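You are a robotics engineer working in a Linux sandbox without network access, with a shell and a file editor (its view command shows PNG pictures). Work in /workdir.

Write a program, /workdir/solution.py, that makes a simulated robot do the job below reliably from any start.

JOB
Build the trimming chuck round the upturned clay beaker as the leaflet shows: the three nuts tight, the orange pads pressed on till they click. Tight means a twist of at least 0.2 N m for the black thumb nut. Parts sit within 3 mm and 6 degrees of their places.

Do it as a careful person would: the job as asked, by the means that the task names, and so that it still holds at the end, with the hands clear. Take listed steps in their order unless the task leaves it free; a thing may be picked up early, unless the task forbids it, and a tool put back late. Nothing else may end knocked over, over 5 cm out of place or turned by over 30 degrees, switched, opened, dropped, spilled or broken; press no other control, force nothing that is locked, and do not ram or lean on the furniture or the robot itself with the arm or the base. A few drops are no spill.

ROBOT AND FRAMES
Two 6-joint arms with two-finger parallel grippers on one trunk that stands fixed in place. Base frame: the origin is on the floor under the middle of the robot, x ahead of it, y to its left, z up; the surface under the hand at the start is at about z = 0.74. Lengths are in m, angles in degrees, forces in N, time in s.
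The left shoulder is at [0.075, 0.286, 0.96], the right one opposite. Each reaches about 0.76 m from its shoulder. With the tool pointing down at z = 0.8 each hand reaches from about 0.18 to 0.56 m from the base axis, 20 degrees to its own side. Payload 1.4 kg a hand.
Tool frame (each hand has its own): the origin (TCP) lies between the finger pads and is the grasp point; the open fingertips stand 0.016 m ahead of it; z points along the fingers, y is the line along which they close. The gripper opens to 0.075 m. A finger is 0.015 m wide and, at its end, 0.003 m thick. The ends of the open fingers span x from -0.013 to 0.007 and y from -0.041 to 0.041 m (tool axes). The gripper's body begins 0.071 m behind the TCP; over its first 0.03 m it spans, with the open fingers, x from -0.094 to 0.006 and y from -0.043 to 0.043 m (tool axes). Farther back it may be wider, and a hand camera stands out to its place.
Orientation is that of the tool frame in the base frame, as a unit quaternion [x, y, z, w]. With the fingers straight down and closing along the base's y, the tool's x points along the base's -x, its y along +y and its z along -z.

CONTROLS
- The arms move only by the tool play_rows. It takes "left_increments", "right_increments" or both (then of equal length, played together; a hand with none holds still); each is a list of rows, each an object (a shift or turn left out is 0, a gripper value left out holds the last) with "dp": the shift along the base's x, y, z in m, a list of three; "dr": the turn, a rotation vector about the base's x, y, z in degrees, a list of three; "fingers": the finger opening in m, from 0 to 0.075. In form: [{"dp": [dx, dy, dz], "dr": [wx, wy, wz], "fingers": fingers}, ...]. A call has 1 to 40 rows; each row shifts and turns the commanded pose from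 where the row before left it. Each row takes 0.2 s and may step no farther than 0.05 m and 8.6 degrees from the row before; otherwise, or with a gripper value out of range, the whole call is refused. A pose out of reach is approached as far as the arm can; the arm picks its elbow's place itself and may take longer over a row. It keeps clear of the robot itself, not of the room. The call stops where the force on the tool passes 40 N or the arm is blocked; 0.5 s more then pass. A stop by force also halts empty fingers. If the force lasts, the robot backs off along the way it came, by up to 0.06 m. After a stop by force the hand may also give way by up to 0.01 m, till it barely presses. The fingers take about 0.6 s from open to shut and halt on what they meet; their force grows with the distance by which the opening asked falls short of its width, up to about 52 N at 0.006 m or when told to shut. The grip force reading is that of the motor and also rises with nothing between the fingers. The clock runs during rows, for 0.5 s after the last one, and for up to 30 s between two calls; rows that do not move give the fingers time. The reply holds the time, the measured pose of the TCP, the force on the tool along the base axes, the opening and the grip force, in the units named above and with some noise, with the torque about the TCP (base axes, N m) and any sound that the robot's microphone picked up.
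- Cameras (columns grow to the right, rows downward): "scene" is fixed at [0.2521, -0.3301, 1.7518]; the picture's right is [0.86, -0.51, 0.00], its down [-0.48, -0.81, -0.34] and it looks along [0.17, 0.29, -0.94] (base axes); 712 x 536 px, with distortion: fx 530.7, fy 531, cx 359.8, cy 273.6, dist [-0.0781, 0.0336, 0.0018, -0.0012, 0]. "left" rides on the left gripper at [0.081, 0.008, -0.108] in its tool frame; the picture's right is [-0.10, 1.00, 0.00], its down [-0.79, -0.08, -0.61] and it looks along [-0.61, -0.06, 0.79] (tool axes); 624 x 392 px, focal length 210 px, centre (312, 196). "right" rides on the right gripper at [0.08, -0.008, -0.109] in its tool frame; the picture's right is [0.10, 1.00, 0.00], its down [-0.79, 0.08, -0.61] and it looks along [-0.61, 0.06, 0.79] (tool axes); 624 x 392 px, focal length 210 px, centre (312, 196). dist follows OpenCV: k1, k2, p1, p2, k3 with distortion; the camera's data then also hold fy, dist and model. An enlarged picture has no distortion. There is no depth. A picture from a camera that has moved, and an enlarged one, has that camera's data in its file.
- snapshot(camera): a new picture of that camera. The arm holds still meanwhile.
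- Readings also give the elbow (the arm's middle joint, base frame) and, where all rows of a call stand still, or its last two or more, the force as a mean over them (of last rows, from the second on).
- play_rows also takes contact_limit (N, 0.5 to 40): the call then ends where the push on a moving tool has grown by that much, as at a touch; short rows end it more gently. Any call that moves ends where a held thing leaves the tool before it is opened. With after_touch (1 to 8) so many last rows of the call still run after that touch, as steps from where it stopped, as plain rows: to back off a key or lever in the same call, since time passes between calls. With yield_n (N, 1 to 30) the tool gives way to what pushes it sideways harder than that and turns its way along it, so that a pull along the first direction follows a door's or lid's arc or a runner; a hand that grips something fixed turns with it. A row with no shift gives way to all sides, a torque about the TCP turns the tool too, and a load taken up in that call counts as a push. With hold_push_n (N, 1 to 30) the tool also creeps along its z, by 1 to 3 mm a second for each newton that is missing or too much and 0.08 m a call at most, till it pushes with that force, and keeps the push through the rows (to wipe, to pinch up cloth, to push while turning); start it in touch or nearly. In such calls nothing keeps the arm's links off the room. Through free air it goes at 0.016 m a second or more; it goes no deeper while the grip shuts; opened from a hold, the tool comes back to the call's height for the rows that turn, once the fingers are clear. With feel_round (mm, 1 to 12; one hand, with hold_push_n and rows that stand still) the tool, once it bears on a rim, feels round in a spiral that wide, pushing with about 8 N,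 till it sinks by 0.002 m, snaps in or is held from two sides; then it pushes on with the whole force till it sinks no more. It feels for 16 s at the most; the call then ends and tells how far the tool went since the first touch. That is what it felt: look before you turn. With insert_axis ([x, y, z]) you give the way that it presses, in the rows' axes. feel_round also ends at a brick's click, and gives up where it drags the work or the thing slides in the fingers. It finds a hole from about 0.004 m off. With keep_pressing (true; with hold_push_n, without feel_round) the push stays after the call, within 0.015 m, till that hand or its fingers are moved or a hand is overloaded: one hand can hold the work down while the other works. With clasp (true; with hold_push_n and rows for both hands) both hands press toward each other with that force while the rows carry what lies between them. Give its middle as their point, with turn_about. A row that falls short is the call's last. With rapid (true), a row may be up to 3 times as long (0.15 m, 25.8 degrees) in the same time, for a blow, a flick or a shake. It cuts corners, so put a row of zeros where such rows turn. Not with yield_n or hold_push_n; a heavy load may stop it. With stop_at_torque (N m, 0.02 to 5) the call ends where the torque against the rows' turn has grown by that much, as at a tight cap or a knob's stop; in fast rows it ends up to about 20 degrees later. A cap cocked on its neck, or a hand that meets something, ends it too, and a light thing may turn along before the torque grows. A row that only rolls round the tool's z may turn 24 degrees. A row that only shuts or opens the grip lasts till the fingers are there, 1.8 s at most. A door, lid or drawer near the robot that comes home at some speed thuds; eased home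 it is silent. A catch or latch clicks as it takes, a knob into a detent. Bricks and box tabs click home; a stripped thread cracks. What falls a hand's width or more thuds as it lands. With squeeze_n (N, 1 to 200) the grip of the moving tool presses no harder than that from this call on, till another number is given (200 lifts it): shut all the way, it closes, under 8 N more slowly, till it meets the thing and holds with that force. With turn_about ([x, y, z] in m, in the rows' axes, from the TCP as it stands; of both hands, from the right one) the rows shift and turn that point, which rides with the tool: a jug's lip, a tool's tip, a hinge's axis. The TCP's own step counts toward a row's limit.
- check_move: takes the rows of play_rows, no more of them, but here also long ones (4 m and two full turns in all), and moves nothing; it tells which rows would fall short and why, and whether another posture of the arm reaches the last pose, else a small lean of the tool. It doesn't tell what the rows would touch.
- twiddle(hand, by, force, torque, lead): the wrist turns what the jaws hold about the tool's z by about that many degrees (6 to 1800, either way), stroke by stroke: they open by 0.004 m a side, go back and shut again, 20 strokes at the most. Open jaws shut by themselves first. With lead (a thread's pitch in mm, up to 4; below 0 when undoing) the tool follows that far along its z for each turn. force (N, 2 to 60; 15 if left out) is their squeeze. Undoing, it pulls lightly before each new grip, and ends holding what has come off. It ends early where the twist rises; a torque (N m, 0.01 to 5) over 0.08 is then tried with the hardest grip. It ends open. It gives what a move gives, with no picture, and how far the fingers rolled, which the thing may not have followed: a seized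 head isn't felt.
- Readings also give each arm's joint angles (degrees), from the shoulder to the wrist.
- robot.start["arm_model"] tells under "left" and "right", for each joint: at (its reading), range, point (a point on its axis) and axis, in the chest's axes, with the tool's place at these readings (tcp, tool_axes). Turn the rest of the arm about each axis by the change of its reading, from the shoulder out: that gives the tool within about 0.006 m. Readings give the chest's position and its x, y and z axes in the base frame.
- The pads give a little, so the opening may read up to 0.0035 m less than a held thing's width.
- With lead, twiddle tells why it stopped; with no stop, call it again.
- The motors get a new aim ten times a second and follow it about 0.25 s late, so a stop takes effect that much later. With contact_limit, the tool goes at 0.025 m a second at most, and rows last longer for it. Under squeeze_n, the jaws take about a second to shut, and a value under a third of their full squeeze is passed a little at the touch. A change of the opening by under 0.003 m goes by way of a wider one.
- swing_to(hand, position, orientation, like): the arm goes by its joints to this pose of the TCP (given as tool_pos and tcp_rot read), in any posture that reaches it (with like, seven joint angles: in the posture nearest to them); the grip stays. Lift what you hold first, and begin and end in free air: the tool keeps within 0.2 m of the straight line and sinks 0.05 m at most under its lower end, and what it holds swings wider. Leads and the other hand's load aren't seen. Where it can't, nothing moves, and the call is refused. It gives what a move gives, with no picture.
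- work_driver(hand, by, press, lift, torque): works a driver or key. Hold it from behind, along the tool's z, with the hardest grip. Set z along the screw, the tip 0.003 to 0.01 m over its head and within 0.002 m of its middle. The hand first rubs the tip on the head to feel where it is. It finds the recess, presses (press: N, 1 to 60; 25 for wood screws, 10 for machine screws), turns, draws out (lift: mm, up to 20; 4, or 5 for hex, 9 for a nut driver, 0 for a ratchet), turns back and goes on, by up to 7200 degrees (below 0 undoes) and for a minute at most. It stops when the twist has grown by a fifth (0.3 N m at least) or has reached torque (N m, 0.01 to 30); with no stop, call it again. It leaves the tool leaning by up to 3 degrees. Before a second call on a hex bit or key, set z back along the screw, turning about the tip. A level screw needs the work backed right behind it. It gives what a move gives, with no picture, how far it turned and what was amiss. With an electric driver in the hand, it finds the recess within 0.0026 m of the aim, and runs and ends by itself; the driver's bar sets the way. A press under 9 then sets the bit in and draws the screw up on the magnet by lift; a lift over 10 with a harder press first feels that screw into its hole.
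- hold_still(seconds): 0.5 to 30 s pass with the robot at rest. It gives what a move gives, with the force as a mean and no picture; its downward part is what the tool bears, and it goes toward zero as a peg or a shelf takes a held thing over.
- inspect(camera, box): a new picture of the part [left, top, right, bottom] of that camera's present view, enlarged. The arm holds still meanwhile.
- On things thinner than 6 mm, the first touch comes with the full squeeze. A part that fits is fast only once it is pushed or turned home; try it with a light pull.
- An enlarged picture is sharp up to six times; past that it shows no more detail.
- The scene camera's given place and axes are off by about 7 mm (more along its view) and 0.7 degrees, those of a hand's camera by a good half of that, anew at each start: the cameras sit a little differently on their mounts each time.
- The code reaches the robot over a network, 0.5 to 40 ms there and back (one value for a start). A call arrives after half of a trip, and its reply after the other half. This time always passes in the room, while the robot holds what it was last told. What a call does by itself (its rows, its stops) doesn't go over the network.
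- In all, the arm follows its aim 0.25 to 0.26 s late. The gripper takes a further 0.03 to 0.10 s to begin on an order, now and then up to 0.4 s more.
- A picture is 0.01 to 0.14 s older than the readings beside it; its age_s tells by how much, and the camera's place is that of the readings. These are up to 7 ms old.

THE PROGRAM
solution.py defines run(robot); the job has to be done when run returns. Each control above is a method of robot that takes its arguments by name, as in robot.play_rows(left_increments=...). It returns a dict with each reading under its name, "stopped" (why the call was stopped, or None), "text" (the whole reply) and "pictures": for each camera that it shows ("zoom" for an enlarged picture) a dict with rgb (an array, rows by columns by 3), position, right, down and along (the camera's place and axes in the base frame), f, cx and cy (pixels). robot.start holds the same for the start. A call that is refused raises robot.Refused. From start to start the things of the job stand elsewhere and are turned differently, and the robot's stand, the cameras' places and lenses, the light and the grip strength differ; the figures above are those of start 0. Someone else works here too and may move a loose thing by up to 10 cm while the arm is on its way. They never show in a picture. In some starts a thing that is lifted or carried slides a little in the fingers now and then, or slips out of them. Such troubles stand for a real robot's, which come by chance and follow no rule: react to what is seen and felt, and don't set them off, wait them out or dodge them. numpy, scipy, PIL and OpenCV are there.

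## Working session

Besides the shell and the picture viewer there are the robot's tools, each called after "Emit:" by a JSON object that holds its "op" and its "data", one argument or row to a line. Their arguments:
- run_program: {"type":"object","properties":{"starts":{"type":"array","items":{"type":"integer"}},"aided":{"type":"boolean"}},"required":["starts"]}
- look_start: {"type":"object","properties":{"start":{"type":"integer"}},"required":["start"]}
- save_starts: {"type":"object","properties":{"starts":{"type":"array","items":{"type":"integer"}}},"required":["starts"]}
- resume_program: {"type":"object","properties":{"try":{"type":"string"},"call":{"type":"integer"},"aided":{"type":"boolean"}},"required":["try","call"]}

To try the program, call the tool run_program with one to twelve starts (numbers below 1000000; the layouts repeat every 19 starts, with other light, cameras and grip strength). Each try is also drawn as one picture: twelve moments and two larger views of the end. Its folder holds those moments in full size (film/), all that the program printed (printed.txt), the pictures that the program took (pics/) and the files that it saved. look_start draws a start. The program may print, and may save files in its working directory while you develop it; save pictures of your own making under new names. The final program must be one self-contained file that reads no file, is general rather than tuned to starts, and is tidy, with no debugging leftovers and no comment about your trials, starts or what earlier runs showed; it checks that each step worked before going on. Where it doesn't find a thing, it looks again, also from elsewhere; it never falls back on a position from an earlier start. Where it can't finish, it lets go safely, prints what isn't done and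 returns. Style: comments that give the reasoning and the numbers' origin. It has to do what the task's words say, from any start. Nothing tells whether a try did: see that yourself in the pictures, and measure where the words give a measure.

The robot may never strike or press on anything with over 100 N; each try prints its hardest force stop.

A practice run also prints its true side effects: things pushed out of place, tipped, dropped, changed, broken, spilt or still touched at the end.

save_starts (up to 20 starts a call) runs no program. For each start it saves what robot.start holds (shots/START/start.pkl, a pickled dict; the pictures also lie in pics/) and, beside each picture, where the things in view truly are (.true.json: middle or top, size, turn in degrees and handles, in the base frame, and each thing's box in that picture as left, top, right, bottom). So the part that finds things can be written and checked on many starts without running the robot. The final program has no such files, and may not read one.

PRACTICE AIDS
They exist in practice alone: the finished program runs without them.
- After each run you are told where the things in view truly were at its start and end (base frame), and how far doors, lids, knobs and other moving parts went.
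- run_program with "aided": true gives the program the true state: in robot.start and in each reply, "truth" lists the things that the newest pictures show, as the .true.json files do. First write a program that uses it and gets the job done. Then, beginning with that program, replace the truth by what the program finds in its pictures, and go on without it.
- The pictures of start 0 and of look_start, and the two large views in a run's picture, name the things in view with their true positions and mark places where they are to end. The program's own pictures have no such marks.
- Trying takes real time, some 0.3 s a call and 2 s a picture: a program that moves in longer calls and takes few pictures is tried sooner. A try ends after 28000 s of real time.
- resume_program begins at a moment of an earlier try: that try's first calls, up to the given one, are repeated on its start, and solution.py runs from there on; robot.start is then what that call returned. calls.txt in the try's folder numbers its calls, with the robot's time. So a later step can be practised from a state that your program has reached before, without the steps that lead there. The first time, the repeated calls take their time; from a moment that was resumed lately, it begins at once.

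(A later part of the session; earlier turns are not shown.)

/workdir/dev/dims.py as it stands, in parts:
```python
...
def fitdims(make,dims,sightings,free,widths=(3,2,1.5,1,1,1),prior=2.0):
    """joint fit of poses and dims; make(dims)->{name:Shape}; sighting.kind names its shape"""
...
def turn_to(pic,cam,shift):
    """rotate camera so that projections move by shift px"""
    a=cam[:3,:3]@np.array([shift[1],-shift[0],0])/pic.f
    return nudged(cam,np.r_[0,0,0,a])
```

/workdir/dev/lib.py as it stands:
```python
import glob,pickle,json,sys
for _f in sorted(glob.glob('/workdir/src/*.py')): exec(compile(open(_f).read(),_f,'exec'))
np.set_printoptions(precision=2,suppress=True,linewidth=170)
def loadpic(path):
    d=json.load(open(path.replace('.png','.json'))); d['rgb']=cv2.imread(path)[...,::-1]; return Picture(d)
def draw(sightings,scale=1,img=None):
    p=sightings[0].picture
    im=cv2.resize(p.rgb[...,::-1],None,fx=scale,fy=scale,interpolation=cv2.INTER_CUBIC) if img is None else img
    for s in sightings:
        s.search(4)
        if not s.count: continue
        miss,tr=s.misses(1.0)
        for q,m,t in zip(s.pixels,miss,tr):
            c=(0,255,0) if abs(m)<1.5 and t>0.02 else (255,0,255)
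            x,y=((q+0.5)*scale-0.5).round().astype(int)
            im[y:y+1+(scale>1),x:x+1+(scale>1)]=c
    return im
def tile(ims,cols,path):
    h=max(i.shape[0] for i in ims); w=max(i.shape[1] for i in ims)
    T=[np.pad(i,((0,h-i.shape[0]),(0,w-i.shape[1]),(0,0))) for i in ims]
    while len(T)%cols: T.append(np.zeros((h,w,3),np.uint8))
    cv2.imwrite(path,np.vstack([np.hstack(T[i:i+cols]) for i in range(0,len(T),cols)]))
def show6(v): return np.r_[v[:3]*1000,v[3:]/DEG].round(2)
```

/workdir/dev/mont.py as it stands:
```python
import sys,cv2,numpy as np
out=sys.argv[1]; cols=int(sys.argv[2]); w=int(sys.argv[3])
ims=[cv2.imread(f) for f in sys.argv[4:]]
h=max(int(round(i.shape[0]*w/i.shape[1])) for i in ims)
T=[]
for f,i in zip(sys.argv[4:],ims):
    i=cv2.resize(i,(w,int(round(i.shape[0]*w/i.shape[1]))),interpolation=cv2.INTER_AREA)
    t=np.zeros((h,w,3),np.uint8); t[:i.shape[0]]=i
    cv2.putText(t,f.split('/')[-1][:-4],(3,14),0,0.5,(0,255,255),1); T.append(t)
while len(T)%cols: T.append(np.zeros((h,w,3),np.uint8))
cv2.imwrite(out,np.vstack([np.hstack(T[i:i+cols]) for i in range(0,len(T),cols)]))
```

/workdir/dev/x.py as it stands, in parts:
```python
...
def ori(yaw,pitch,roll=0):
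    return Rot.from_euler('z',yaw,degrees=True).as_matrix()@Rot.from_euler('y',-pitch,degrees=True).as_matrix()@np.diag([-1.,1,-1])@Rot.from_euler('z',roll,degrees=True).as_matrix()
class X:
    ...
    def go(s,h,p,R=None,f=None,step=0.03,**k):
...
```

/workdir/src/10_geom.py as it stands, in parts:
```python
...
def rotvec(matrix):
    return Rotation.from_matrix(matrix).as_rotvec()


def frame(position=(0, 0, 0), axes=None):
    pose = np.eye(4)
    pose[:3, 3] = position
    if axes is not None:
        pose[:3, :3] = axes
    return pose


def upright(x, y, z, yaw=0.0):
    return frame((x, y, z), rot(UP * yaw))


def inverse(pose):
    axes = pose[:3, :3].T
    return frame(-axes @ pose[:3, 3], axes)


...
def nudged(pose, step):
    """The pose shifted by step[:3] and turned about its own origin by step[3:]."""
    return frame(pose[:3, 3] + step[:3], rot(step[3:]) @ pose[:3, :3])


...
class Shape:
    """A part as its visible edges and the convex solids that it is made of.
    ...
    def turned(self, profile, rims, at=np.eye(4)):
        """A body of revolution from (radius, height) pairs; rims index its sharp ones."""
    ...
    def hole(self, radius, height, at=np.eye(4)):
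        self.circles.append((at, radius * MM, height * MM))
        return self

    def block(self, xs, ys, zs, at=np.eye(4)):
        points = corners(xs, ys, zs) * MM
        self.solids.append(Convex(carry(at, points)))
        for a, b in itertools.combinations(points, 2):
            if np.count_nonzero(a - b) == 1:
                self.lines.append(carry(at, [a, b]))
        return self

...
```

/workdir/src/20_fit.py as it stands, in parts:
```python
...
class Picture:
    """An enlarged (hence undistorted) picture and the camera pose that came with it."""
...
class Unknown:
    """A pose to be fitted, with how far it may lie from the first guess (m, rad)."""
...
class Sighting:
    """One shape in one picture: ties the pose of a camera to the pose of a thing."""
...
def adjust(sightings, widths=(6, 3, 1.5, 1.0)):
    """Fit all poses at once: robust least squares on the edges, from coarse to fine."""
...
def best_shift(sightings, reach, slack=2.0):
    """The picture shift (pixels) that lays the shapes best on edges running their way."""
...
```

```bash
cd /workdir/runs/007_start0/; cut -c1-330 printed.txt | sed -n 1,42p | awk '{print NR": "$0}' | sed -e 's/0\.075 \[/[/' | cut -c1-300 | sed -n 10,42p; cd pics;  F=($(ls 0*.png | grep -v ^000)); python3 /workdir/dev/mont.py /workdir/tmp/b.png 4 380 ${F[@]:8:18}
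```

```text
10: go [ 0.61787384 -0.29354763  0.92      ] err [ 1.7  1.  -0.4] [ 0.04 -0.05  0.14] None [6.4, 0.6, -0.4] [5.2, 38.8, 0.0, 74.5, 25.8, 110.7, 22.2] []
11: go [ 0.4921596  -0.36820615  0.92      ] err [ 2.2 -0.5  1.6] [-0.37  0.07  0.49] None [-2.8, -0.2, -0.8] [-7.0, 34.3, 0.0, 72.3, 63.9, 108.0, 61.0] []
12: go [ 0.5121596  -0.36820615  0.792     ] err [ 2.  -1.6  1. ] [-0.27 -0.02  0.35] None [-1.7, -0.5, 2.4] [-6.9, 46.2, 0.0, 82.2, 42.0, 108.0, 61.2] []
13: go [ 0.5121596  -0.36820615  0.772     ] err [ 1.   0.8 -0.1] [0.4  0.29 0.37] None [0.8, 0.2, 0.2] [0.1, 44.5, 0.0, 95.6, 24.1, 126.8, 64.3] []
14: go [ 0.4921596  -0.36820615  0.92      ] err [ 2.3 -1.1 -0.5] [0.29 0.01 0.12] None [0.5, -0.6, -3.0] [-0.2, 27.3, 0.0, 87.4, 49.1, 126.8, 64.3] []
15: go [ 0.38430384 -0.38952704  0.92      ] err [ 1.6 -0.3  1.9] [-0.34  0.03 -0.21] None [-0.2, 0.4, -0.4] [-14.7, 25.1, 0.0, 87.1, 67.8, 90.3, -4.5] []
16: go [ 0.40430384 -0.38952704  0.841     ] err [-0.  -0.5  2.9] [-0.35 -0.08  0.02] None [-0.6, -0.9, 2.7] [-14.0, 33.6, 0.0, 92.5, 53.9, 90.3, -4.1] []
17: go [ 0.40430384 -0.38952704  0.811     ] err [7.4 0.8 4.5] [ 0.61 -1.56  0.01] None [0.4, 0.5, 1.6] [-15.5, 13.4, 0.0, 136.5, -6.2, 86.0, -3.9] []
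18: go [ 0.40430384 -0.39647296  0.791     ] err [-0.4 -0.5  0.5] [-0.05  0.15 -0.33] None [-2.3, 2.6, 2.0] [-23.2, 17.9, 0.0, 144.0, -21.7, 67.5, -24.7] []
19: go [ 0.38430384 -0.39647296  0.92      ] err [ 0.2  0.2 -1.2] [-0.04  0.05 -0.33] None [0.6, 0.3, -1.7] [-24.8, -7.8, 0.0, 134.1, 14.4, 66.5, -25.9] []
20: go [ 0.20422152 -0.26605859  0.92      ] err [ 1.5 -0.2  1.7] [-0.09  0.13  0.08] None [2.2, 0.0, 0.2] [5.8, -17.4, 0.0, 132.6, 64.9, 90.0, 25.6] []
21: go [ 0.22422152 -0.26605859  0.892     ] err [0.6 0.3 1.8] [-0.09  0.13 -0.15] None [0.2, 0.8, 1.1] [5.4, -10.9, 0.0, 134.4, 56.6, 90.0, 25.4] []
22: go [ 0.22422152 -0.26605859  0.872     ] err [0.6 0.1 0.1] [0.2  0.34 0.37] None [0.8, 0.8, 0.8] [21.5, -37.5, 0.0, 155.8, 38.6, 108.9, 37.2] []
23: go [ 0.20422152 -0.26605859  0.92      ] err [ 1.1  0.1 -0.1] [0.26 0.08 0.39] None [-0.5, -1.1, -2.7] [25.0, -44.9, 0.0, 147.0, 55.6, 110.3, 40.7] []
24: go [ 0.24067911 -0.06885575  0.92      ] err [ 1.2 -1.   0.9] [ 0.12 -0.32 -0.27] None [-3.1, -3.1, -0.8] [50.2, 15.1, 0.0, 100.9, 63.8, 90.1, 10.4] []
25: go [ 0.26067911 -0.06885575  0.779     ] err [ 0.5 -1.2  0.6] [ 0.12 -0.32 -0.01] None [-0.2, 0.0, 2.0] [47.8, 31.4, 0.0, 113.4, 35.0, 90.1, 7.8] []
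26: go [ 0.26067911 -0.06885575  0.774     ] err [ 1.5 -1.4  2.5] [-11.38  13.56   0.25] None [1.5, 1.3, -1.9] [48.8, 20.0, 0.0, 132.4, 10.5, 92.5, 8.3] []
27: go [ 0.24067911 -0.06885575  0.92      ] err [0.6 0.2 1.9] [-11.41  13.55   0.36] None [-0.6, -0.5, -1.9] [52.2, 0.0, 0.0, 117.4, 45.7, 93.5, 11.4] []
28: go [ 0.2 -0.5  1. ] err [  6.7  59.1 -10.5] [10.04  9.08 10.42] None [-1.7, 1.0, -0.8] [-41.5, 6.4, 0.0, 99.5, 87.7, 89.7, -12.1] []
29: go [0.33930384 0.21447296 0.92      ] err [-0.3  0.9  0.5] [0.12 0.1  0.24] None [-4.5, 1.4, -1.2] [16.0, 15.2, 0.0, 100.9, 64.0, 90.1, 6.3] []
30: go [0.35930384 0.21447296 0.786     ] err [0.6 0.3 0.6] [0.12 0.1  0.24] None [-3.7, 1.1, 0.9] [15.2, 31.7, 0.0, 110.7, 37.6, 90.1, 5.4] []
31: go [0.36367911 0.19814425 0.781     ] err [ 0.1  0.4 -1. ] [-0.21  0.08  0.22] None [-1.7, 1.4, -0.2] [23.3, 21.6, 0.0, 128.8, 17.8, 112.0, 61.1] []
32: go [0.3721596  0.22979385 0.776     ] err [ 0.5  1.1 -0.4] [-0.1  -0.12  0.28] None [-2.8, -0.2, 0.4] [2.6, 21.3, 0.0, 134.0, 9.4, 58.0, -62.7] []
33: go [0.3521596  0.22979385 0.92      ] err [-2.1  1.5 -0.6] [-0.01  0.26  0.34] None [1.4, -0.1, -1.2] [2.7, -2.3, 0.0, 122.5, 44.7, 58.1, -62.5] []
34: go [0.42967949 0.061      0.92      ] err [0.9 1.  2.3] [-0.13  0.18  0.1 ] None [-6.1, 3.1, -1.6] [32.6, 40.2, 0.0, 62.5, 67.4, 90.3, 2.6] []
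35: go [0.44967949 0.061      0.772     ] err [ 0.  -0.5  1.1] [-0.07  0.05  0.33] None [-1.3, -1.2, 1.3] [31.5, 52.4, 0.0, 75.6, 42.0, 90.2, 1.8] []
36: go [0.44967949 0.061      0.762     ] err [-0.8  1.5 -1.4] [0.08 0.71 0.5 ] None [1.3, -1.4, 3.0] 0.0749 [31.6, 37.0, 0.0, 117.9, -14.2, 91.0, 1.8] []
37: go [0.42967949 0.061      0.92      ] err [-0.9  1.6 -2.5] [-0.09  0.45  0.07] None [0.6, -0.2, -2.7] [33.2, 13.6, 0.0, 110.1, 16.7, 91.9, 2.7] []
38: go [0.25 0.45 1.  ] err [-1.1 -1.9  0.2] [-0.08 -0.14  0.49] None [-3.6, -3.1, -2.4] [-37.0, 2.6, 0.0, 97.4, 80.0, 89.8, -6.5] []
39: go [ 0.45 -0.14  0.9 ] err [-48.  -17.8   8.9] [-1.35 12.94 -2.39] None [-8.1, -3.2, -1.8] [20.6, 46.9, 0.0, 58.4, 87.2, 86.4, 2.6] []
40: go [ 0.47 -0.13  0.83] err [-47.1 -17.7  10. ] [-1.37 13.05 -2.28] None [-8.1, -3.7, 0.3] [20.9, 56.5, 0.0, 56.7, 79.4, 86.4, 2.7] []
41: go [ 0.47 -0.13  0.83] err [-46.5 -17.8  10.1] [-1.35 12.94 -2.28] None [-3.9, -2.5, 0.4] [20.9, 56.5, 0.0, 56.6, 79.5, 86.4, 2.7] []
42: go [ 0.47 -0.13  0.83] err [-45.9 -17.5   9.4] [-1.5  13.15 -2.15] None [-0.4, -0.2, -0.3] 0.05 [20.9, 57.0, 0.0, 55.9, 79.9, 86.5, 2.7] []
```

View /workdir/tmp/b.png

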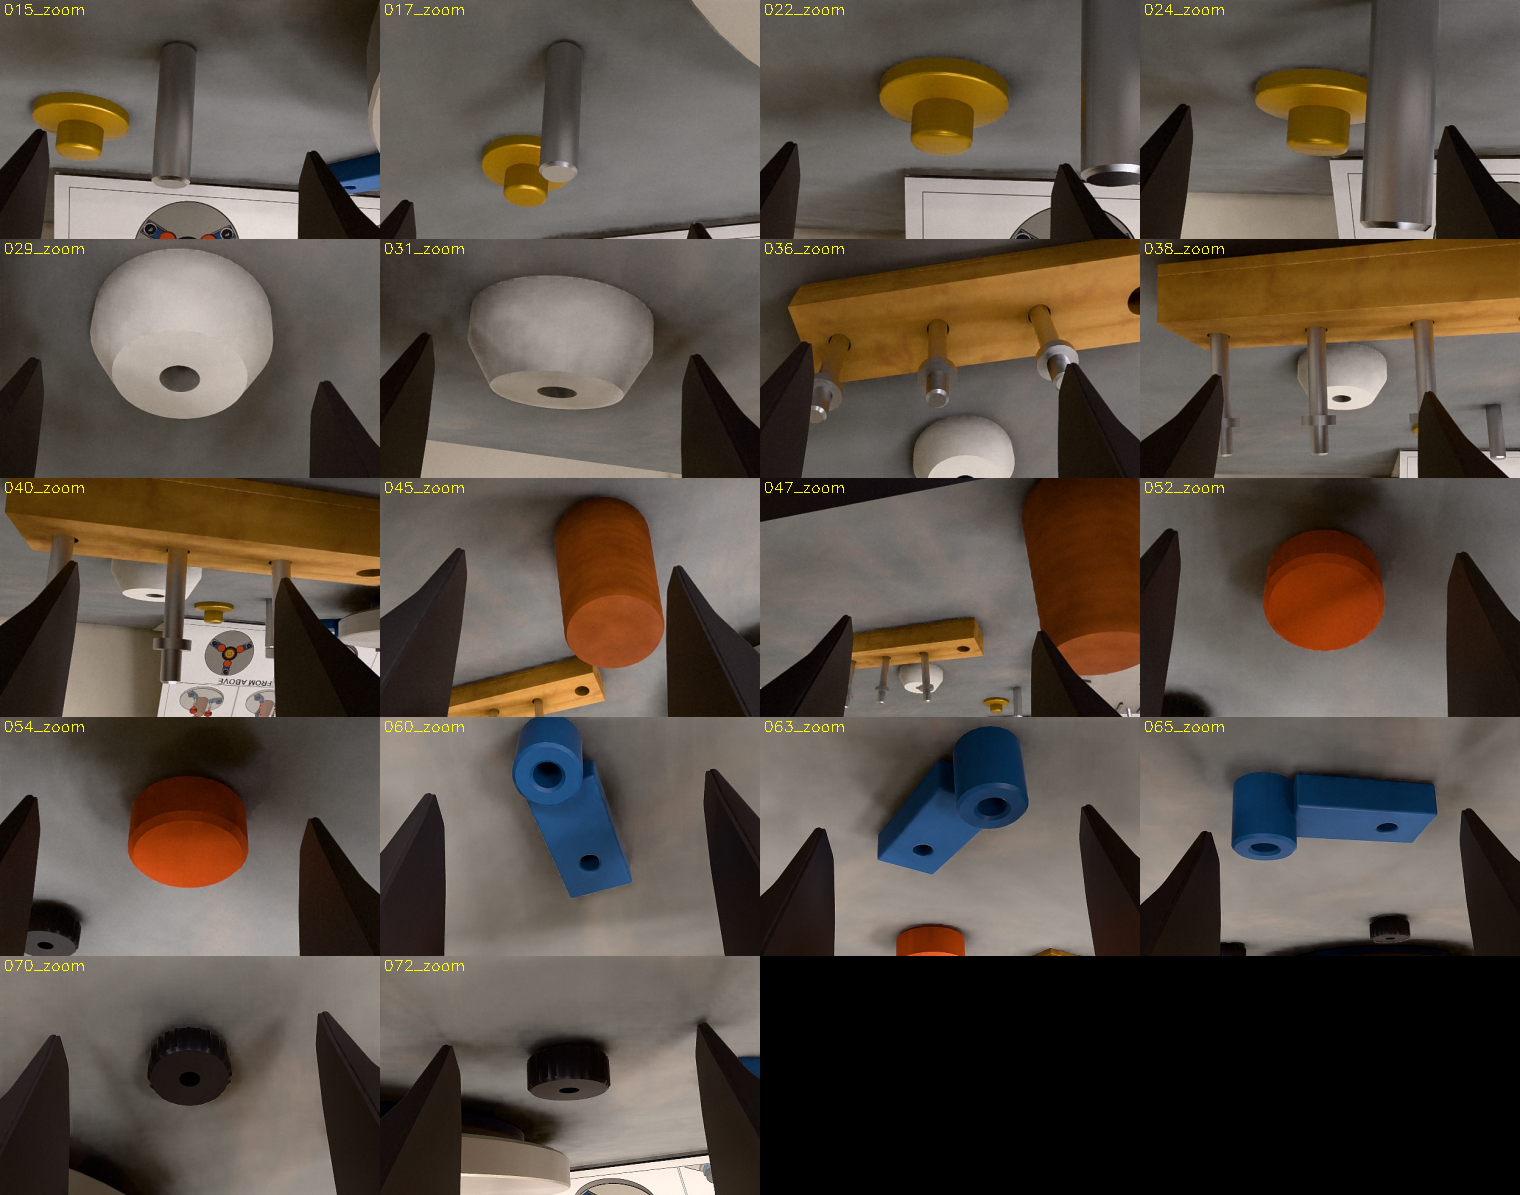

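```bash
cd /workdir/runs/007_start0/; sed -n '25,28p;39p' printed.txt; sed -n '40,52p' calls.txt; python3 - <<'E'
import pickle
log=pickle.load(open('log.pkl','rb'))
print([k for k in log[21][3].keys()])
E
```

```text
go [ 0.26067911 -0.06885575  0.779     ] err [ 0.5 -1.2  0.6] [ 0.12 -0.32 -0.01] None [-0.2, 0.0, 2.0] 0.075 [47.8, 31.4, 0.0, 113.4, 35.0, 90.1, 7.8] []
go [ 0.26067911 -0.06885575  0.774     ] err [ 1.5 -1.4  2.5] [-11.38  13.56   0.25] None [1.5, 1.3, -1.9] 0.075 [48.8, 20.0, 0.0, 132.4, 10.5, 92.5, 8.3] []
go [ 0.24067911 -0.06885575  0.92      ] err [0.6 0.2 1.9] [-11.41  13.55   0.36] None [-0.6, -0.5, -1.9] 0.075 [52.2, 0.0, 0.0, 117.4, 45.7, 93.5, 11.4] []
go [ 0.2 -0.5  1. ] err [  6.7  59.1 -10.5] [10.04  9.08 10.42] None [-1.7, 1.0, -0.8] 0.075 [-41.5, 6.4, 0.0, 99.5, 87.7, 89.7, -12.1] []
go [ 0.45 -0.14  0.9 ] err [-48.  -17.8   8.9] [-1.35 12.94 -2.39] None [-8.1, -3.2, -1.8] 0.075 [20.6, 46.9, 0.0, 58.4, 87.2, 86.4, 2.6] []
40 37.0 s play_rows
41 37.0 s inspect
42 38.1 s play_rows
43 40.5 s play_rows
44 42.0 s play_rows
45 42.0 s inspect
46 43.1 s play_rows
47 43.1 s inspect
48 44.6 s play_rows
49 48.0 s play_rows
50 50.3 s play_rows
51 51.8 s play_rows
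52 51.8 s inspect
['stopped', 'time_s', 'left_tool_pos', 'left_tcp_rot', 'left_ft_force', 'left_ft_torque', 'left_gripper_width', 'left_grasp_force', 'left_joint angles', 'left_elbow', 'right_tool_pos', 'right_tcp_rot', 'right_ft_force', 'right_ft_torque', 'right_gripper_width', 'right_grasp_force', 'right_joint angles', 'right_elbow', "left joints allow a turn about the tool's z of", 'chest position', 'chest axes']
```

```bash
cd /workdir/runs/007_start0/; python3 - <<'E'
import pickle
log=pickle.load(open('log.pkl','rb'))
print({k:v for k,v in log[20][3].items() if not k.startswith(('left_','right_','chest'))})
E
cd pics;  F=($(ls 0*.png | grep -v ^000)); python3 /workdir/dev/mont.py /workdir/tmp/b.png 3 520 ${F[26]} ${F[27]} ${F[35]} ${F[36]} ${F[38]} ${F[40]} ${F[42]} ${F[37]} ${F[43]}
```

```text
{'stopped': None, 'time_s': 43.1, 'right hand out of reach, approached as far as the arm can': "row 3 (row 3: the arm would meet the robot's body; short by 0.001 m and 4.0 degrees)", "right joints allow a turn about the tool's z of": [0.0, -60.0]}
```

View /workdir/tmp/b.png

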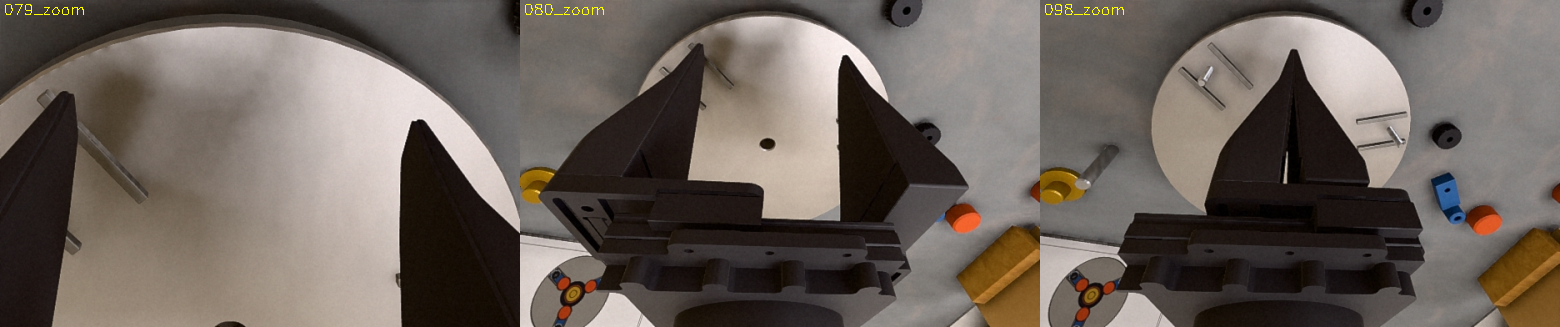

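```bash
cd /workdir/dev; ls ../runs/007_start0/pics/*.png | wc -l; python3 - <<'E'
from lib import *
log=pickle.load(open('../runs/007_start0/log.pkl','rb'))
H=[l for l in log if l[0]=='hand']
print(len(log),len(H))
ims=[cv2.resize(H[i][2]['rgb'][...,::-1],(700,440 if i%2==0 else 530)) for i in (0,4,6,8,1,7)]
ims=[(255*(i/255.)**0.6).astype(np.uint8) for i in ims]
tile(ims,2,'../tmp/b.png')
E
```

```text
49
46 10
```

View /workdir/tmp/b.png

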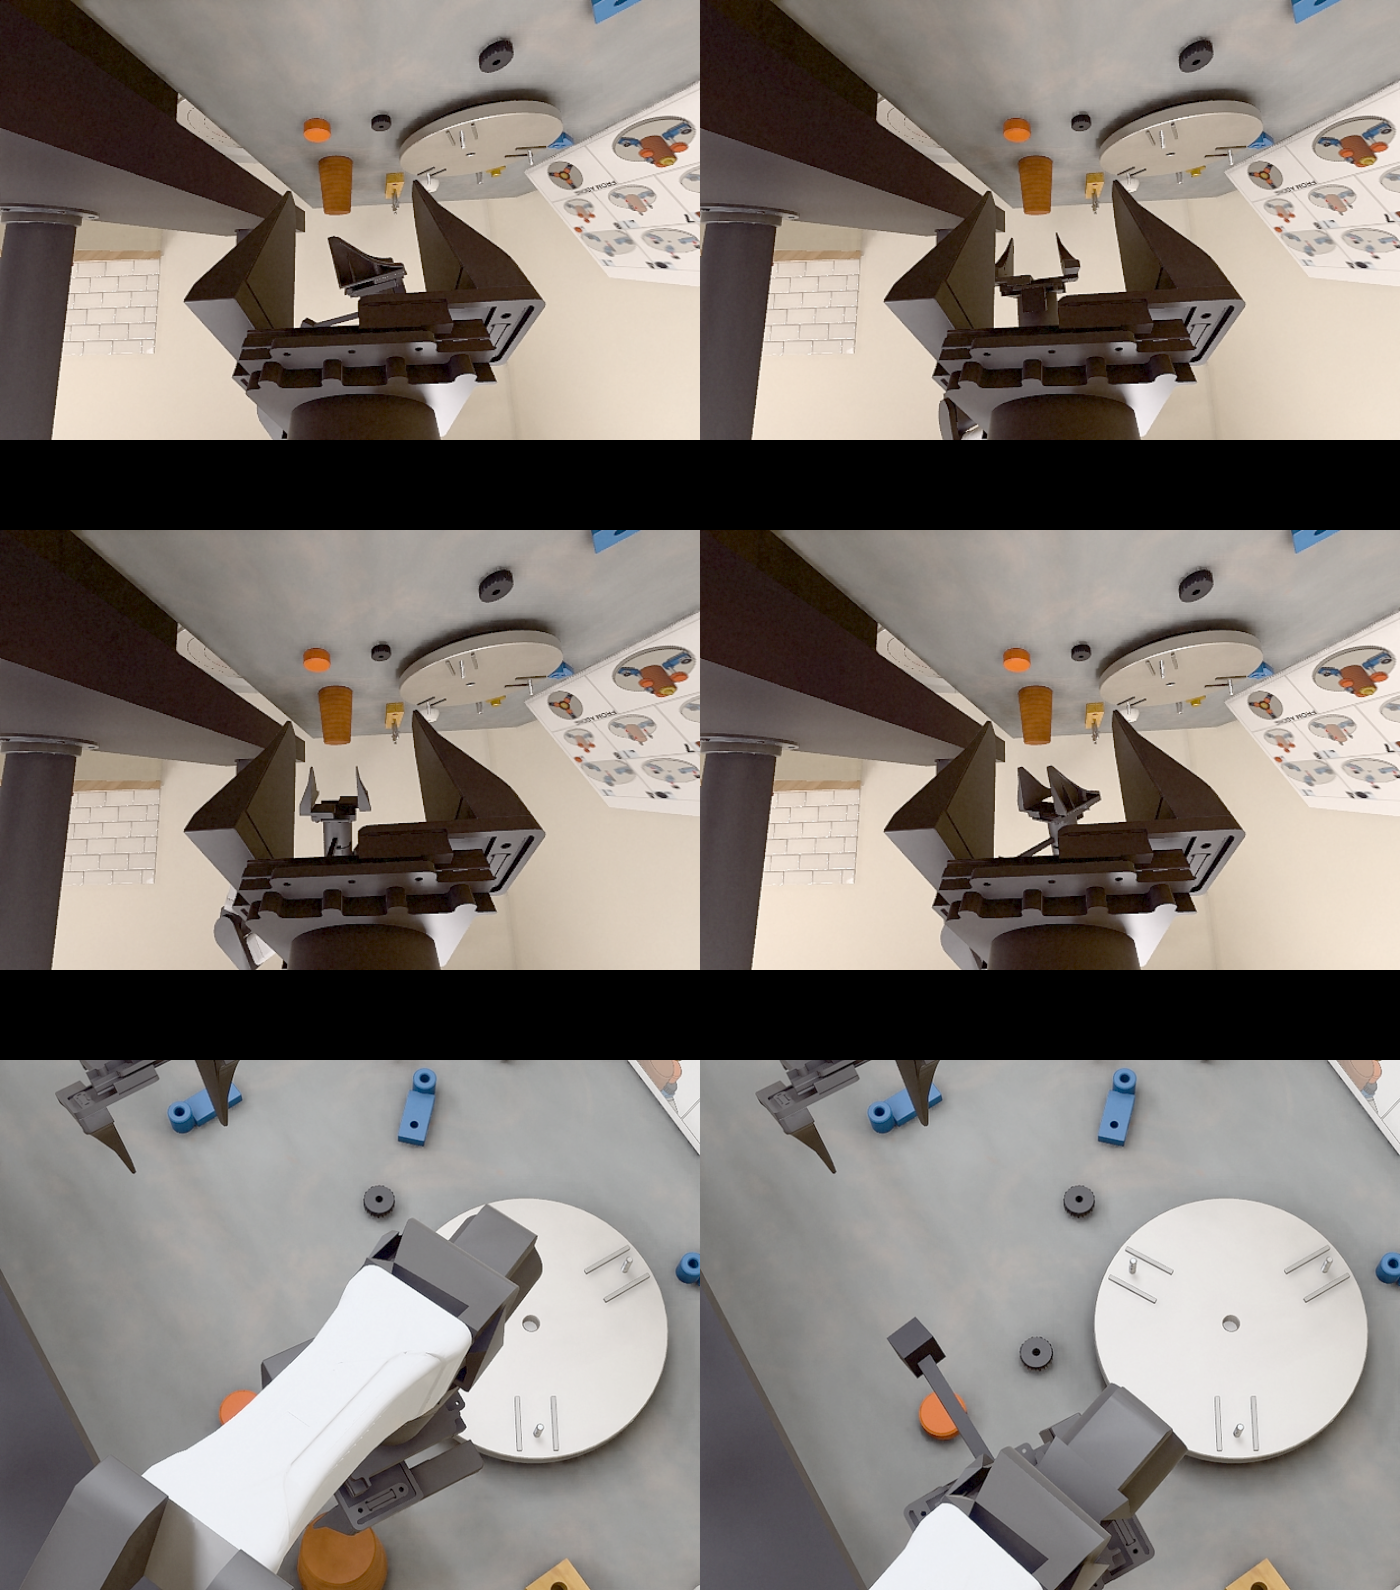

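```bash
cd /workdir/dev; cat > m3.py <<'E'
from dims import *
def make(d):
    g=lambda k:d[k]
    S={}
    S['pin']=Shape().turned([(d['pr']-d['pc'],0),(d['pr'],d['pc']),(d['pr'],d['ph']-d['pc']),(d['pr']-d['pc'],d['ph'])],[0,2,3])
    S['cone']=Shape().turned([(d['c0'],0),(d['c1'],d['cz']),(d['c2'],d['ch'])],[0,2]).hole(d['chole'],d['ch'])
    S['beaker']=Shape().turned([(d['b0'],0),(d['b1'],d['bz']),(d['b2'],d['bh'])],[0,2])
    S['spinner']=Shape().turned([(d['s0']-1,0),(d['s0'],1),(d['s0'],d['sz']),(d['s1'],d['sz1']),(d['s1'],d['sh']-d['sc']),(d['s1']-d['sc'],d['sh'])],[0,2,3,4,5])
    S['rod']=Shape().turned([(d['r0'],20),(d['r0'],d['rz0']),(d['r1'],d['rz0']),(d['r1'],d['rz1']),(d['r2'],d['rz1']),(d['r2'],d['rh']-1),(d['r2']-1,d['rh'])],[2,3,5,6])
    S['pad']=Shape().turned([(d['a0'],0),(d['a1'],d['az0']),(d['a1'],d['az1']),(d['a2'],d['ah'])],[0,2,3])
    S['nut']=Shape().turned([(d['n0'],0),(d['n0'],d['nh'])],[0,1]).hole(d['nhole'],d['nh'])
    at=frame((d['lb']*MM,0,0))
    S['slider']=Shape().block((d['l0'],d['l1']),(-d['lw'],d['lw']),(0,d['lh'])).hole(d['lhole'],d['lh']).turned([(d['br'],0),(d['br'],d['bh_']-1.5),(d['br']-1.5,d['bh_'])],[0,1,2],at).hole(d['so'],d['bh_'],at)
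    return S
dims=dict(pr=6,pc=1,ph=46,c0=28,c1=29.5,cz=12,c2=21,ch=24,chole=6.3,b0=35.5,b1=27.5,bz=103,b2=26,bh=105,s0=21,sz=4.5,s1=9,sz1=8,sh=19,sc=1.5,
 r0=4,rz0=56,r1=7.5,rz1=59,r2=4,rh=72,a0=18,a1=19,az0=1,az1=15,a2=17,ah=18,n0=13.2,nh=14,nhole=3.2,l0=-30,l1=15,lw=12,lh=10,lhole=3.6,lb=-40,br=11,bh_=22,so=5.3)
log=pickle.load(open('/workdir/runs/007_start0/log.pkl','rb'))
T={'pin':(0.598,-0.263,0.74),'cone':(0.519,-0.387,0.74),'beaker':(0.29,-0.29,0.74),'spinner':(0.656,-0.302,0.74),'rod':(0.424,-0.393,0.745),'slider':(0.379+0.018,0.211+0.0016,0.74,5*DEG),'nut':(0.467,0.051,0.74),'pad':(0.276,-0.056,0.74)}
free={'pin':['pr','pc','ph'],'cone':['c0','c1','cz','c2','ch','chole'],'beaker':['b0','b1','b2'],'spinner':['s0','sz','s1','sz1','sh','sc'],'rod':['r0','rz0','r1','rz1','r2'],'pad':['a0','a1','az1','a2','ah'],'nut':['n0','nh','nhole'],'slider':['l0','l1','lw','lh','lhole','lb','br','bh_','so']}
ims=[]
for n in T:
    th=Unknown(upright(*T[n]),[.0005,.0005,1e-6],[1e-6,1e-6,0.02 if n=='slider' else 1e-6]); S=[]
    for tag,cam,d,r in log:
        if tag!=n or (n=='beaker' and len(S)==2): continue
        p=Picture(d)
        off={'scene':[-15.15,-3.7,13.74,-0.4,-0.82,-0.04],'right':[3.5,1,1.5,.7,.6,.9],'left':[0,1,10,1,1.4,.5]}[cam]
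        c=Unknown(nudged(p.given,np.array(off)*([MM]*3+[DEG]*3)),0.001 if cam=='scene' else 0.003,0.1*DEG if cam=='scene' else 1*DEG)
        s=Sighting(p,c,make(dims)[n],th); s.kind=n
        sf,sc=best_shift([s],70 if n=='beaker' else 40,3)
        c.pose=turn_to(p,c.pose,sf)
        if n=='beaker' and cam!='scene': c.doubt[:2]=0.03
        S.append(s)
    adjust(S,(8,5,3))
    dims=fitdims(make,dims,S,free[n],widths=(5,3,2,1.5,1,1))
    print(n,[(s.count,round(s.share,2),show6(gap(s.camera.pose,s.camera.guess))) for s in S])
    for s in S:
        im=draw([s]); c=s.pixels.mean(0).astype(int); h=int(np.ptp(s.pixels,axis=0).max()*0.6)
        im=np.pad(im,((300,300),(300,300),(0,0)))[c[1]+300-h:c[1]+300+h,c[0]+300-h:c[0]+300+h]
        ims.append(cv2.resize(im,(280,280),interpolation=cv2.INTER_LINEAR))
tile(ims,5,'/workdir/tmp/b.png')
E
python3 m3.py | grep '^{'
```

```text
{'pr': '6.02+-0.03', 'pc': '1.00+-0.04', 'ph': '46.47+-0.31'}
{'c0': '29.71+-0.04', 'c1': '29.77+-0.07', 'cz': '10.15+-0.15', 'c2': '21.18+-0.03', 'ch': '24.23+-0.06', 'chole': '6.34+-0.03'}
{'b0': '35.80+-0.04', 'b1': '26.70+-0.06', 'b2': '26.18+-0.05'}
{'s0': '20.99+-0.04', 'sz': '5.08+-0.05', 's1': '10.02+-0.03', 'sz1': '7.54+-0.06', 'sh': '19.55+-0.07', 'sc': '1.45+-0.04'}
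{'r0': '3.96+-0.04', 'rz0': '54.86+-0.17', 'r1': '7.60+-0.04', 'rz1': '58.89+-0.13', 'r2': '4.02+-0.03'}
{'l0': '-33.21+-0.10', 'l1': '13.78+-0.08', 'lw': '11.90+-0.03', 'lh': '11.52+-0.05', 'lhole': '3.65+-0.05', 'lb': '-42.50+-0.09', 'br': '10.63+-0.02', 'bh_': '22.37+-0.07', 'so': '5.24+-0.04'}
{'n0': '13.14+-0.04', 'nh': '14.46+-0.11', 'nhole': '3.49+-0.05'}
{'a0': '18.17+-0.91', 'a1': '19.11+-0.03', 'az1': '16.62+-1.04', 'a2': '17.13+-0.03', 'ah': '18.79+-1.04'}
```

View /workdir/tmp/b.png

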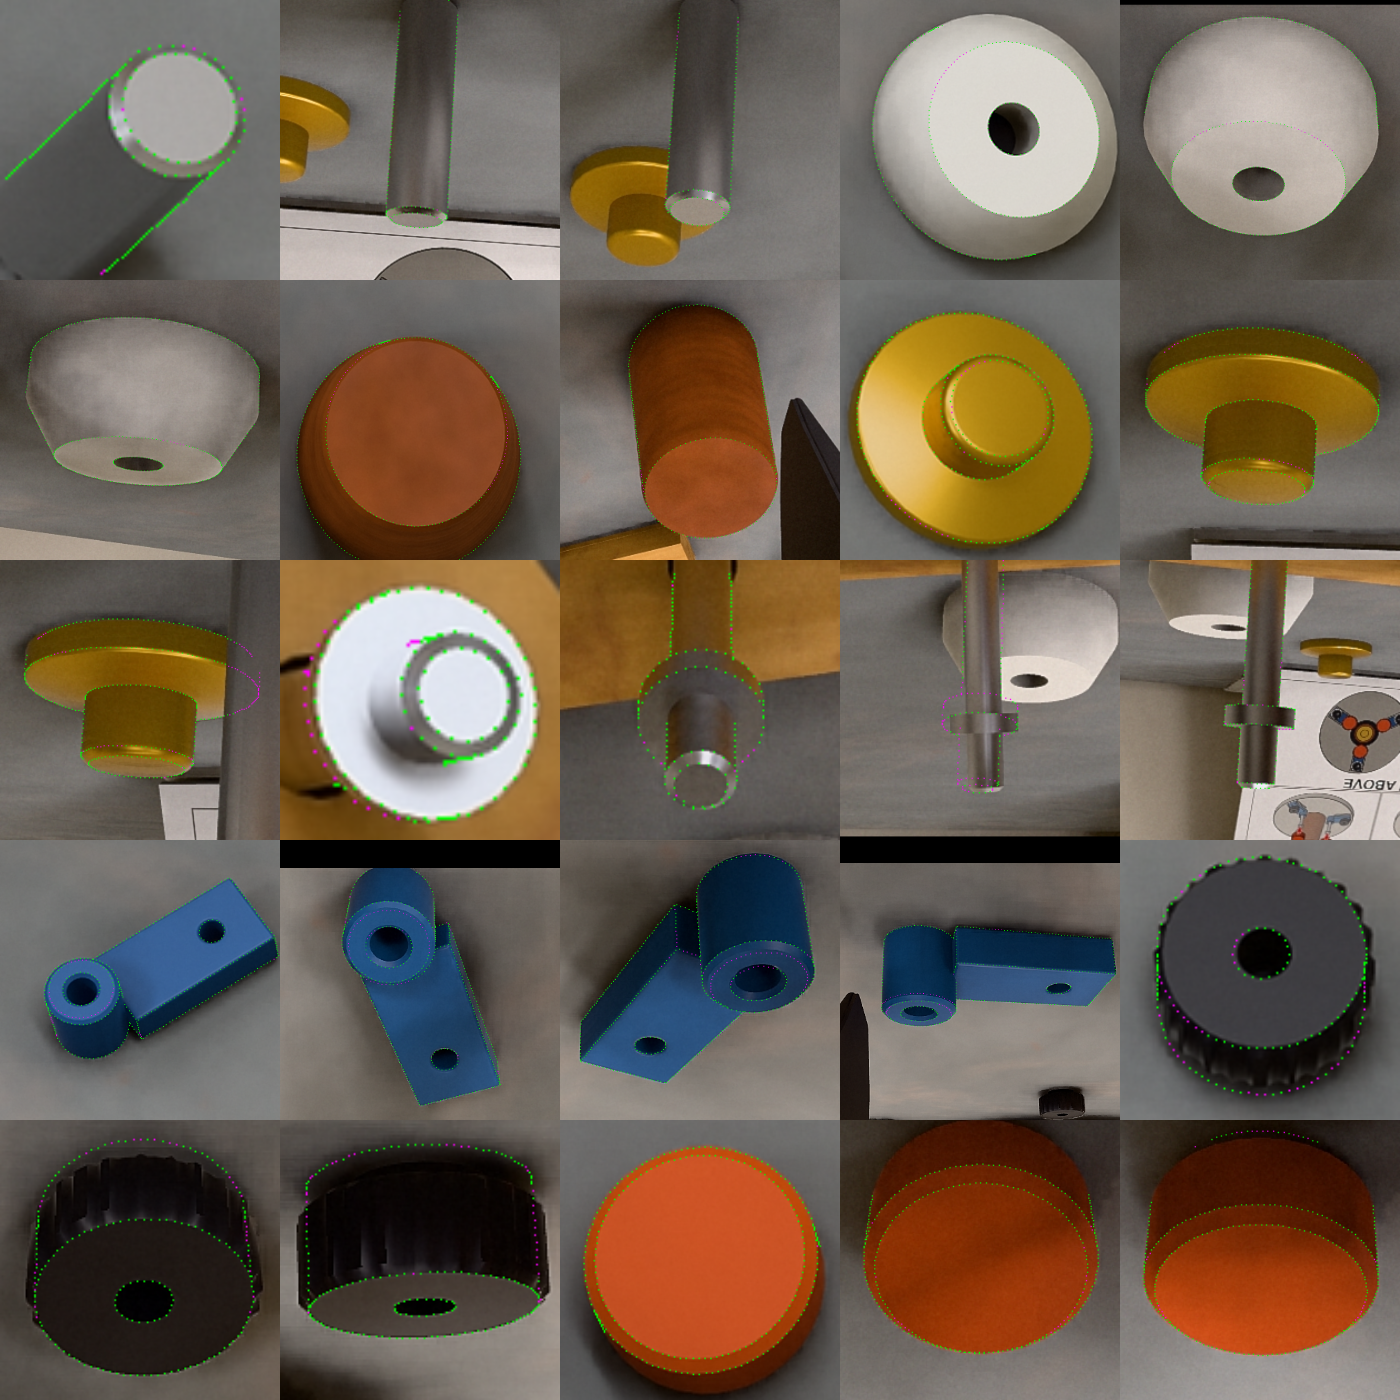

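```bash
cd /workdir
cat > solution.py <<'E'
import sys; sys.path.insert(0,'/workdir/dev')
from x import *
def run(robot):
    x=X(robot); go=x.go
    log=[]
    def shot(cam,box,r,tag):
        s=robot.inspect(camera=cam,box=box)
        p=s['pictures']['zoom']
        log.append((tag,cam,p,{k:v for k,v in r.items() if k not in('pictures','text')}))
    go('right',[0.35,-0.2,0.97],ori(10,10))
    r=go('left',[0.35,0.20,0.97],ori(-30,20))
    r=go('left',[0.36,0.07,0.99],ori(-80,62))
    for a,b,w in ((10,0,0.075),(100,0,0.075),(100,0,0.0),(10,0,0.0),(-35,0,0.075),(-80,0,0.075)):
        r=go('right',[0.38,-0.12,0.91],ori(a,b),w)
        r=go('right',[0.38,-0.12,0.91],ori(a,b),w)
        shot('left',[180,100,444,266],r,'hand')
    r=go('right',[0.38,-0.12,0.95],ori(10,20),0.075)
    r=go('left',[0.35,0.25,0.97],ori(-30,20))
    for h,p,a in (('right',[0.45,-0.2,0.97],-20),('left',[0.40,0.15,0.97],-20)):
      for w in (0.075,0.055,0.035,0.015,0.0):
        r=go(h,p,ori(a,55),w)
        r=go(h,p,ori(a,55),w)
        shot(h,[225,140,399,250],r,'fingers')
        shot(h,[100,130,524,392],r,'fingersw')
    r=go('left',[0.35,0.25,0.97],ori(-30,20),0.075)
    rows=[{'dp':[0.1,0,0]},{'dp':[0.1,0,0]},{'dp':[0.1,0,0]},{'dp':[0.1,0,0]}]
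    r=robot.check_move(right_increments=rows); print(r)
    r=robot.check_move(right_increments=[{'dp':[-0.01,0,0]}]); print(r)
    # does the camera housing touch the table?
    go('right',[0.62,-0.50,0.93],ori(-18,60),0.075)
    go('right',[0.68,-0.50,0.82],ori(-18,60),0.075)
    r=go('right',[0.68,-0.50,0.755],contact_limit=6,step=0.005)
    print(r['text'])
    shot('right',[0,0,624,392],r,'low')
    shot('scene',[400,380,620,536],r,'low')
    go('right',[0.68,-0.50,0.82],ori(-18,60),0.075)
    pickle.dump(log,open('log.pkl','wb'))
E
```

```text
(no output)
```

Emit:
{"op": "run_program", "data": {
  "starts": [0]
}}

```text
start 0: the program ran to its end; ended at 53 s after 72 calls; force stops 0; side effects: none; picture: runs/008_start0/film.png
truly, at the start (base frame, m): chuck plate middle [0.513, -0.115, 0.77], turned -90.0 degrees; centre pin middle [0.598, -0.263, 0.763], turned 0.0 degrees; centring cone middle [0.519, -0.387, 0.752], turned 78.0 degrees; leather-hard beaker middle [0.29, -0.29, 0.792], turned 79.0 degrees; trimming spinner middle [0.656, -0.302, 0.749], turned 128.0 degrees; chuck slider middle [0.682, -0.15, 0.751], turned -37.0 degrees; chuck rod middle [0.421, -0.349, 0.781], turned -86.0 degrees; chuck slider middle [0.544, 0.112, 0.751], turned -133.0 degrees; chuck rod middle [0.424, -0.393, 0.781], turned -86.0 degrees; chuck slider middle [0.379, 0.211, 0.751], turned 5.0 degrees; chuck rod middle [0.427, -0.437, 0.781], turned -86.0 degrees; black thumb nut middle [0.467, 0.051, 0.747], turned 68.0 degrees; chuck pad middle [0.562, 0.186, 0.749], turned -111.0 degrees; black thumb nut middle [0.645, 0.127, 0.747], turned -64.0 degrees; chuck pad middle [0.276, -0.056, 0.749], turned -100.0 degrees; black thumb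 nut middle [0.367, -0.05, 0.747], turned 24.0 degrees
truly, at the end (base frame, m): chuck plate middle [0.513, -0.115, 0.77], turned -90.0 degrees; centre pin middle [0.598, -0.263, 0.763], turned 0.0 degrees; centring cone middle [0.519, -0.387, 0.752], turned 78.0 degrees; leather-hard beaker middle [0.29, -0.29, 0.792], turned 79.0 degrees; trimming spinner middle [0.656, -0.302, 0.749], turned 128.0 degrees; chuck slider middle [0.682, -0.15, 0.751], turned -37.0 degrees; chuck rod middle [0.421, -0.349, 0.781], turned -86.0 degrees; chuck slider middle [0.544, 0.112, 0.751], turned -133.0 degrees; chuck rod middle [0.424, -0.393, 0.781], turned -86.0 degrees; chuck slider middle [0.379, 0.211, 0.751], turned 5.0 degrees; chuck rod middle [0.427, -0.437, 0.781], turned -86.0 degrees; black thumb nut middle [0.467, 0.051, 0.747], turned 68.0 degrees; chuck pad middle [0.562, 0.186, 0.749], turned -111.0 degrees; black thumb nut middle [0.645, 0.127, 0.747], turned -64.0 degrees; chuck pad middle [0.276, -0.056, 0.749], turned -100.0 degrees; black thumb nut middle [0.367, -0.05, 0.747], turned 24.0 degrees
06 0.12] None [0.1, -0.4, -0.6] 0.0 [25.3, -13.5, 0.0, 133.9, 4.9, 94.5, 3.0] []
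go [0.35 0.25 0.97] err [-0.4  0.1 -1.2] [-0.05 -0.37  0.34] None [-3.6, 0.4, -2.0] 0.0746 [8.7, -3.9, 0.0, 110.7, 54.1, 82.9, -19.8] []
{'stopped': None, 'text': 'right hand would fall short: row 3, 4 (row 3: the arm is stretched; short by 0.045 m and 0.0 degrees; no clear posture reaches the last pose from here)', 'right hand would fall short': 'row 3, 4 (row 3: the arm is stretched; short by 0.045 m and 0.0 degrees; no clear posture reaches the last pose from here)', 'pictures': {}}
{'stopped': None, 'text': 'every row is in reach', 'every row is in reach': '', 'pictures': {}}
go [ 0.62 -0.5   0.93] err [-1.2 -0.8 -1.3] [-0.27 -0.15 -0.22] None [-5.5, 3.2, 0.8] 0.0745 [-20.1, 35.1, 0.0, 89.5, -4.7, 88.5, -1.1] []
go [ 0.68 -0.5   0.82] err [-0.4  0.  -1.4] [-0.27  0.06  0.31] None [-8.1, 2.1, 1.4] 0.0745 [-17.9, 58.2, 0.0, 74.5, -12.7, 90.1, -0.3] []
go [ 0.68  -0.5    0.755] err [ 0.2  0.8 44.4] [-0.33  0.07  0.41] stopped in row 6 (right hand): the force on the tool changed by as much as was asked; the commanded pose now lies on the row's line, as far along as the tool got [1.9, -1.0, -1.7] 0.0745 [-17.8, 60.7, 0.0, 74.5, -15.2, 90.1, -0.3] ["stopped in row 6 (right hand): the force on the tool changed by as much as was asked; the commanded pose now lies on the row's line, as far along as the tool got"]
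time_s: 52.1
left_tool_pos: [0.3497, 0.2499, 0.9689]
left_tcp_rot: [0.252, 0.951, -0.045, 0.171]
left_ft_force: [-1.4, 0.4, 0.1]
left_ft_torque: [0.0, -0.01, 0.05]
left_gripper_width: 0.0746
left_grasp_force: 0.0
left_joint angles: [8.7, -3.9, 0.0, 110.7, 54.1, 82.9, -19.7]
left_elbow: [0.0618, 0.3001, 1.2229]
right_tool_pos: [0.6802, -0.4992, 0.7994]
right_tcp_rot: [0.131, 0.856, -0.079, 0.494]
right_ft_force: [1.9, -1.0, -1.7]
right_ft_torque: [-0.01, -0.04, 0.0]
right_gripper_width: 0.0745
right_grasp_force: 0.0
right_joint angles: [-17.8, 60.7, 0.0, 74.5, -15.2, 90.1, -0.3]
right_elbow: [0.2979, -0.376, 1.089]
right joints allow a turn about the tool's z of: [120.0, -120.0]
chest position: [-0.0, 0.0, 0.9601]
chest axes: [[1.0, 0.0, 0.0], [0.0, 1.0, 0.0], [0.0, 0.0, 1.0]]
stopped in row 6 (right hand): the force on the tool changed by as much as was asked; the commanded pose now lies on the row's line, as far along as the tool got
go [ 0.68 -0.5   0.82] err [ 1.  -0.5  0. ] [ 0.03 -0.14 -0.03] None [-0.4, 0.4, -1.4] 0.0745 [-17.9, 58.3, 0.0, 74.0, -12.4, 90.1, 0.1] []
```

```bash
cd /workdir/dev; python3 - <<'E'
from lib import *
log=pickle.load(open('../runs/008_start0/log.pkl','rb'))
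H=[l for l in log if l[0]=='hand']; F=[l for l in log if l[0]=='fingers']
ims=[l[2]['rgb'][...,::-1] for l in (H[0],H[1],H[2],H[5],F[0],F[3])]
ims=[(255*(i/255.)**0.5).astype(np.uint8) for i in ims]
tile(ims,2,'../tmp/b.png')
for i in range(3):
  s=pickle.load(open(f'../shots/{i}/start.pkl','rb'))
  for h in('left','right'):
    T=frame(s[h+'_tool_pos'],Rotation.from_quat(s[h+'_tcp_rot']).as_matrix()); c=inverse(T)@Picture(s['pictures'][h]).given
    print(h,c[:3,3]*1000,rotvec(c[:3,:3])/DEG,s['pictures'][h]['f'],s['pictures'][h]['rgb'].shape,s['pictures'][h].get('dist'))
E
```

```text
left [  81.4     7.87 -108.63] [-28.37 -31.2   91.84] 210.2 (392, 624, 3) None
right [  80.1    -8.   -109.69] [-30.5  -27.65  81.22] 210.2 (392, 624, 3) None
left [  80.17    7.5  -109.64] [-28.48 -31.37  91.71] 210.2 (392, 624, 3) None
right [  79.72   -7.48 -109.38] [-30.56 -27.77  81.01] 210.2 (392, 624, 3) None
left [  80.79    8.1  -109.58] [-28.58 -31.32  91.83] 210.2 (392, 624, 3) None
right [  80.     -7.8  -109.49] [-30.54 -27.68  81.14] 210.2 (392, 624, 3) None
```

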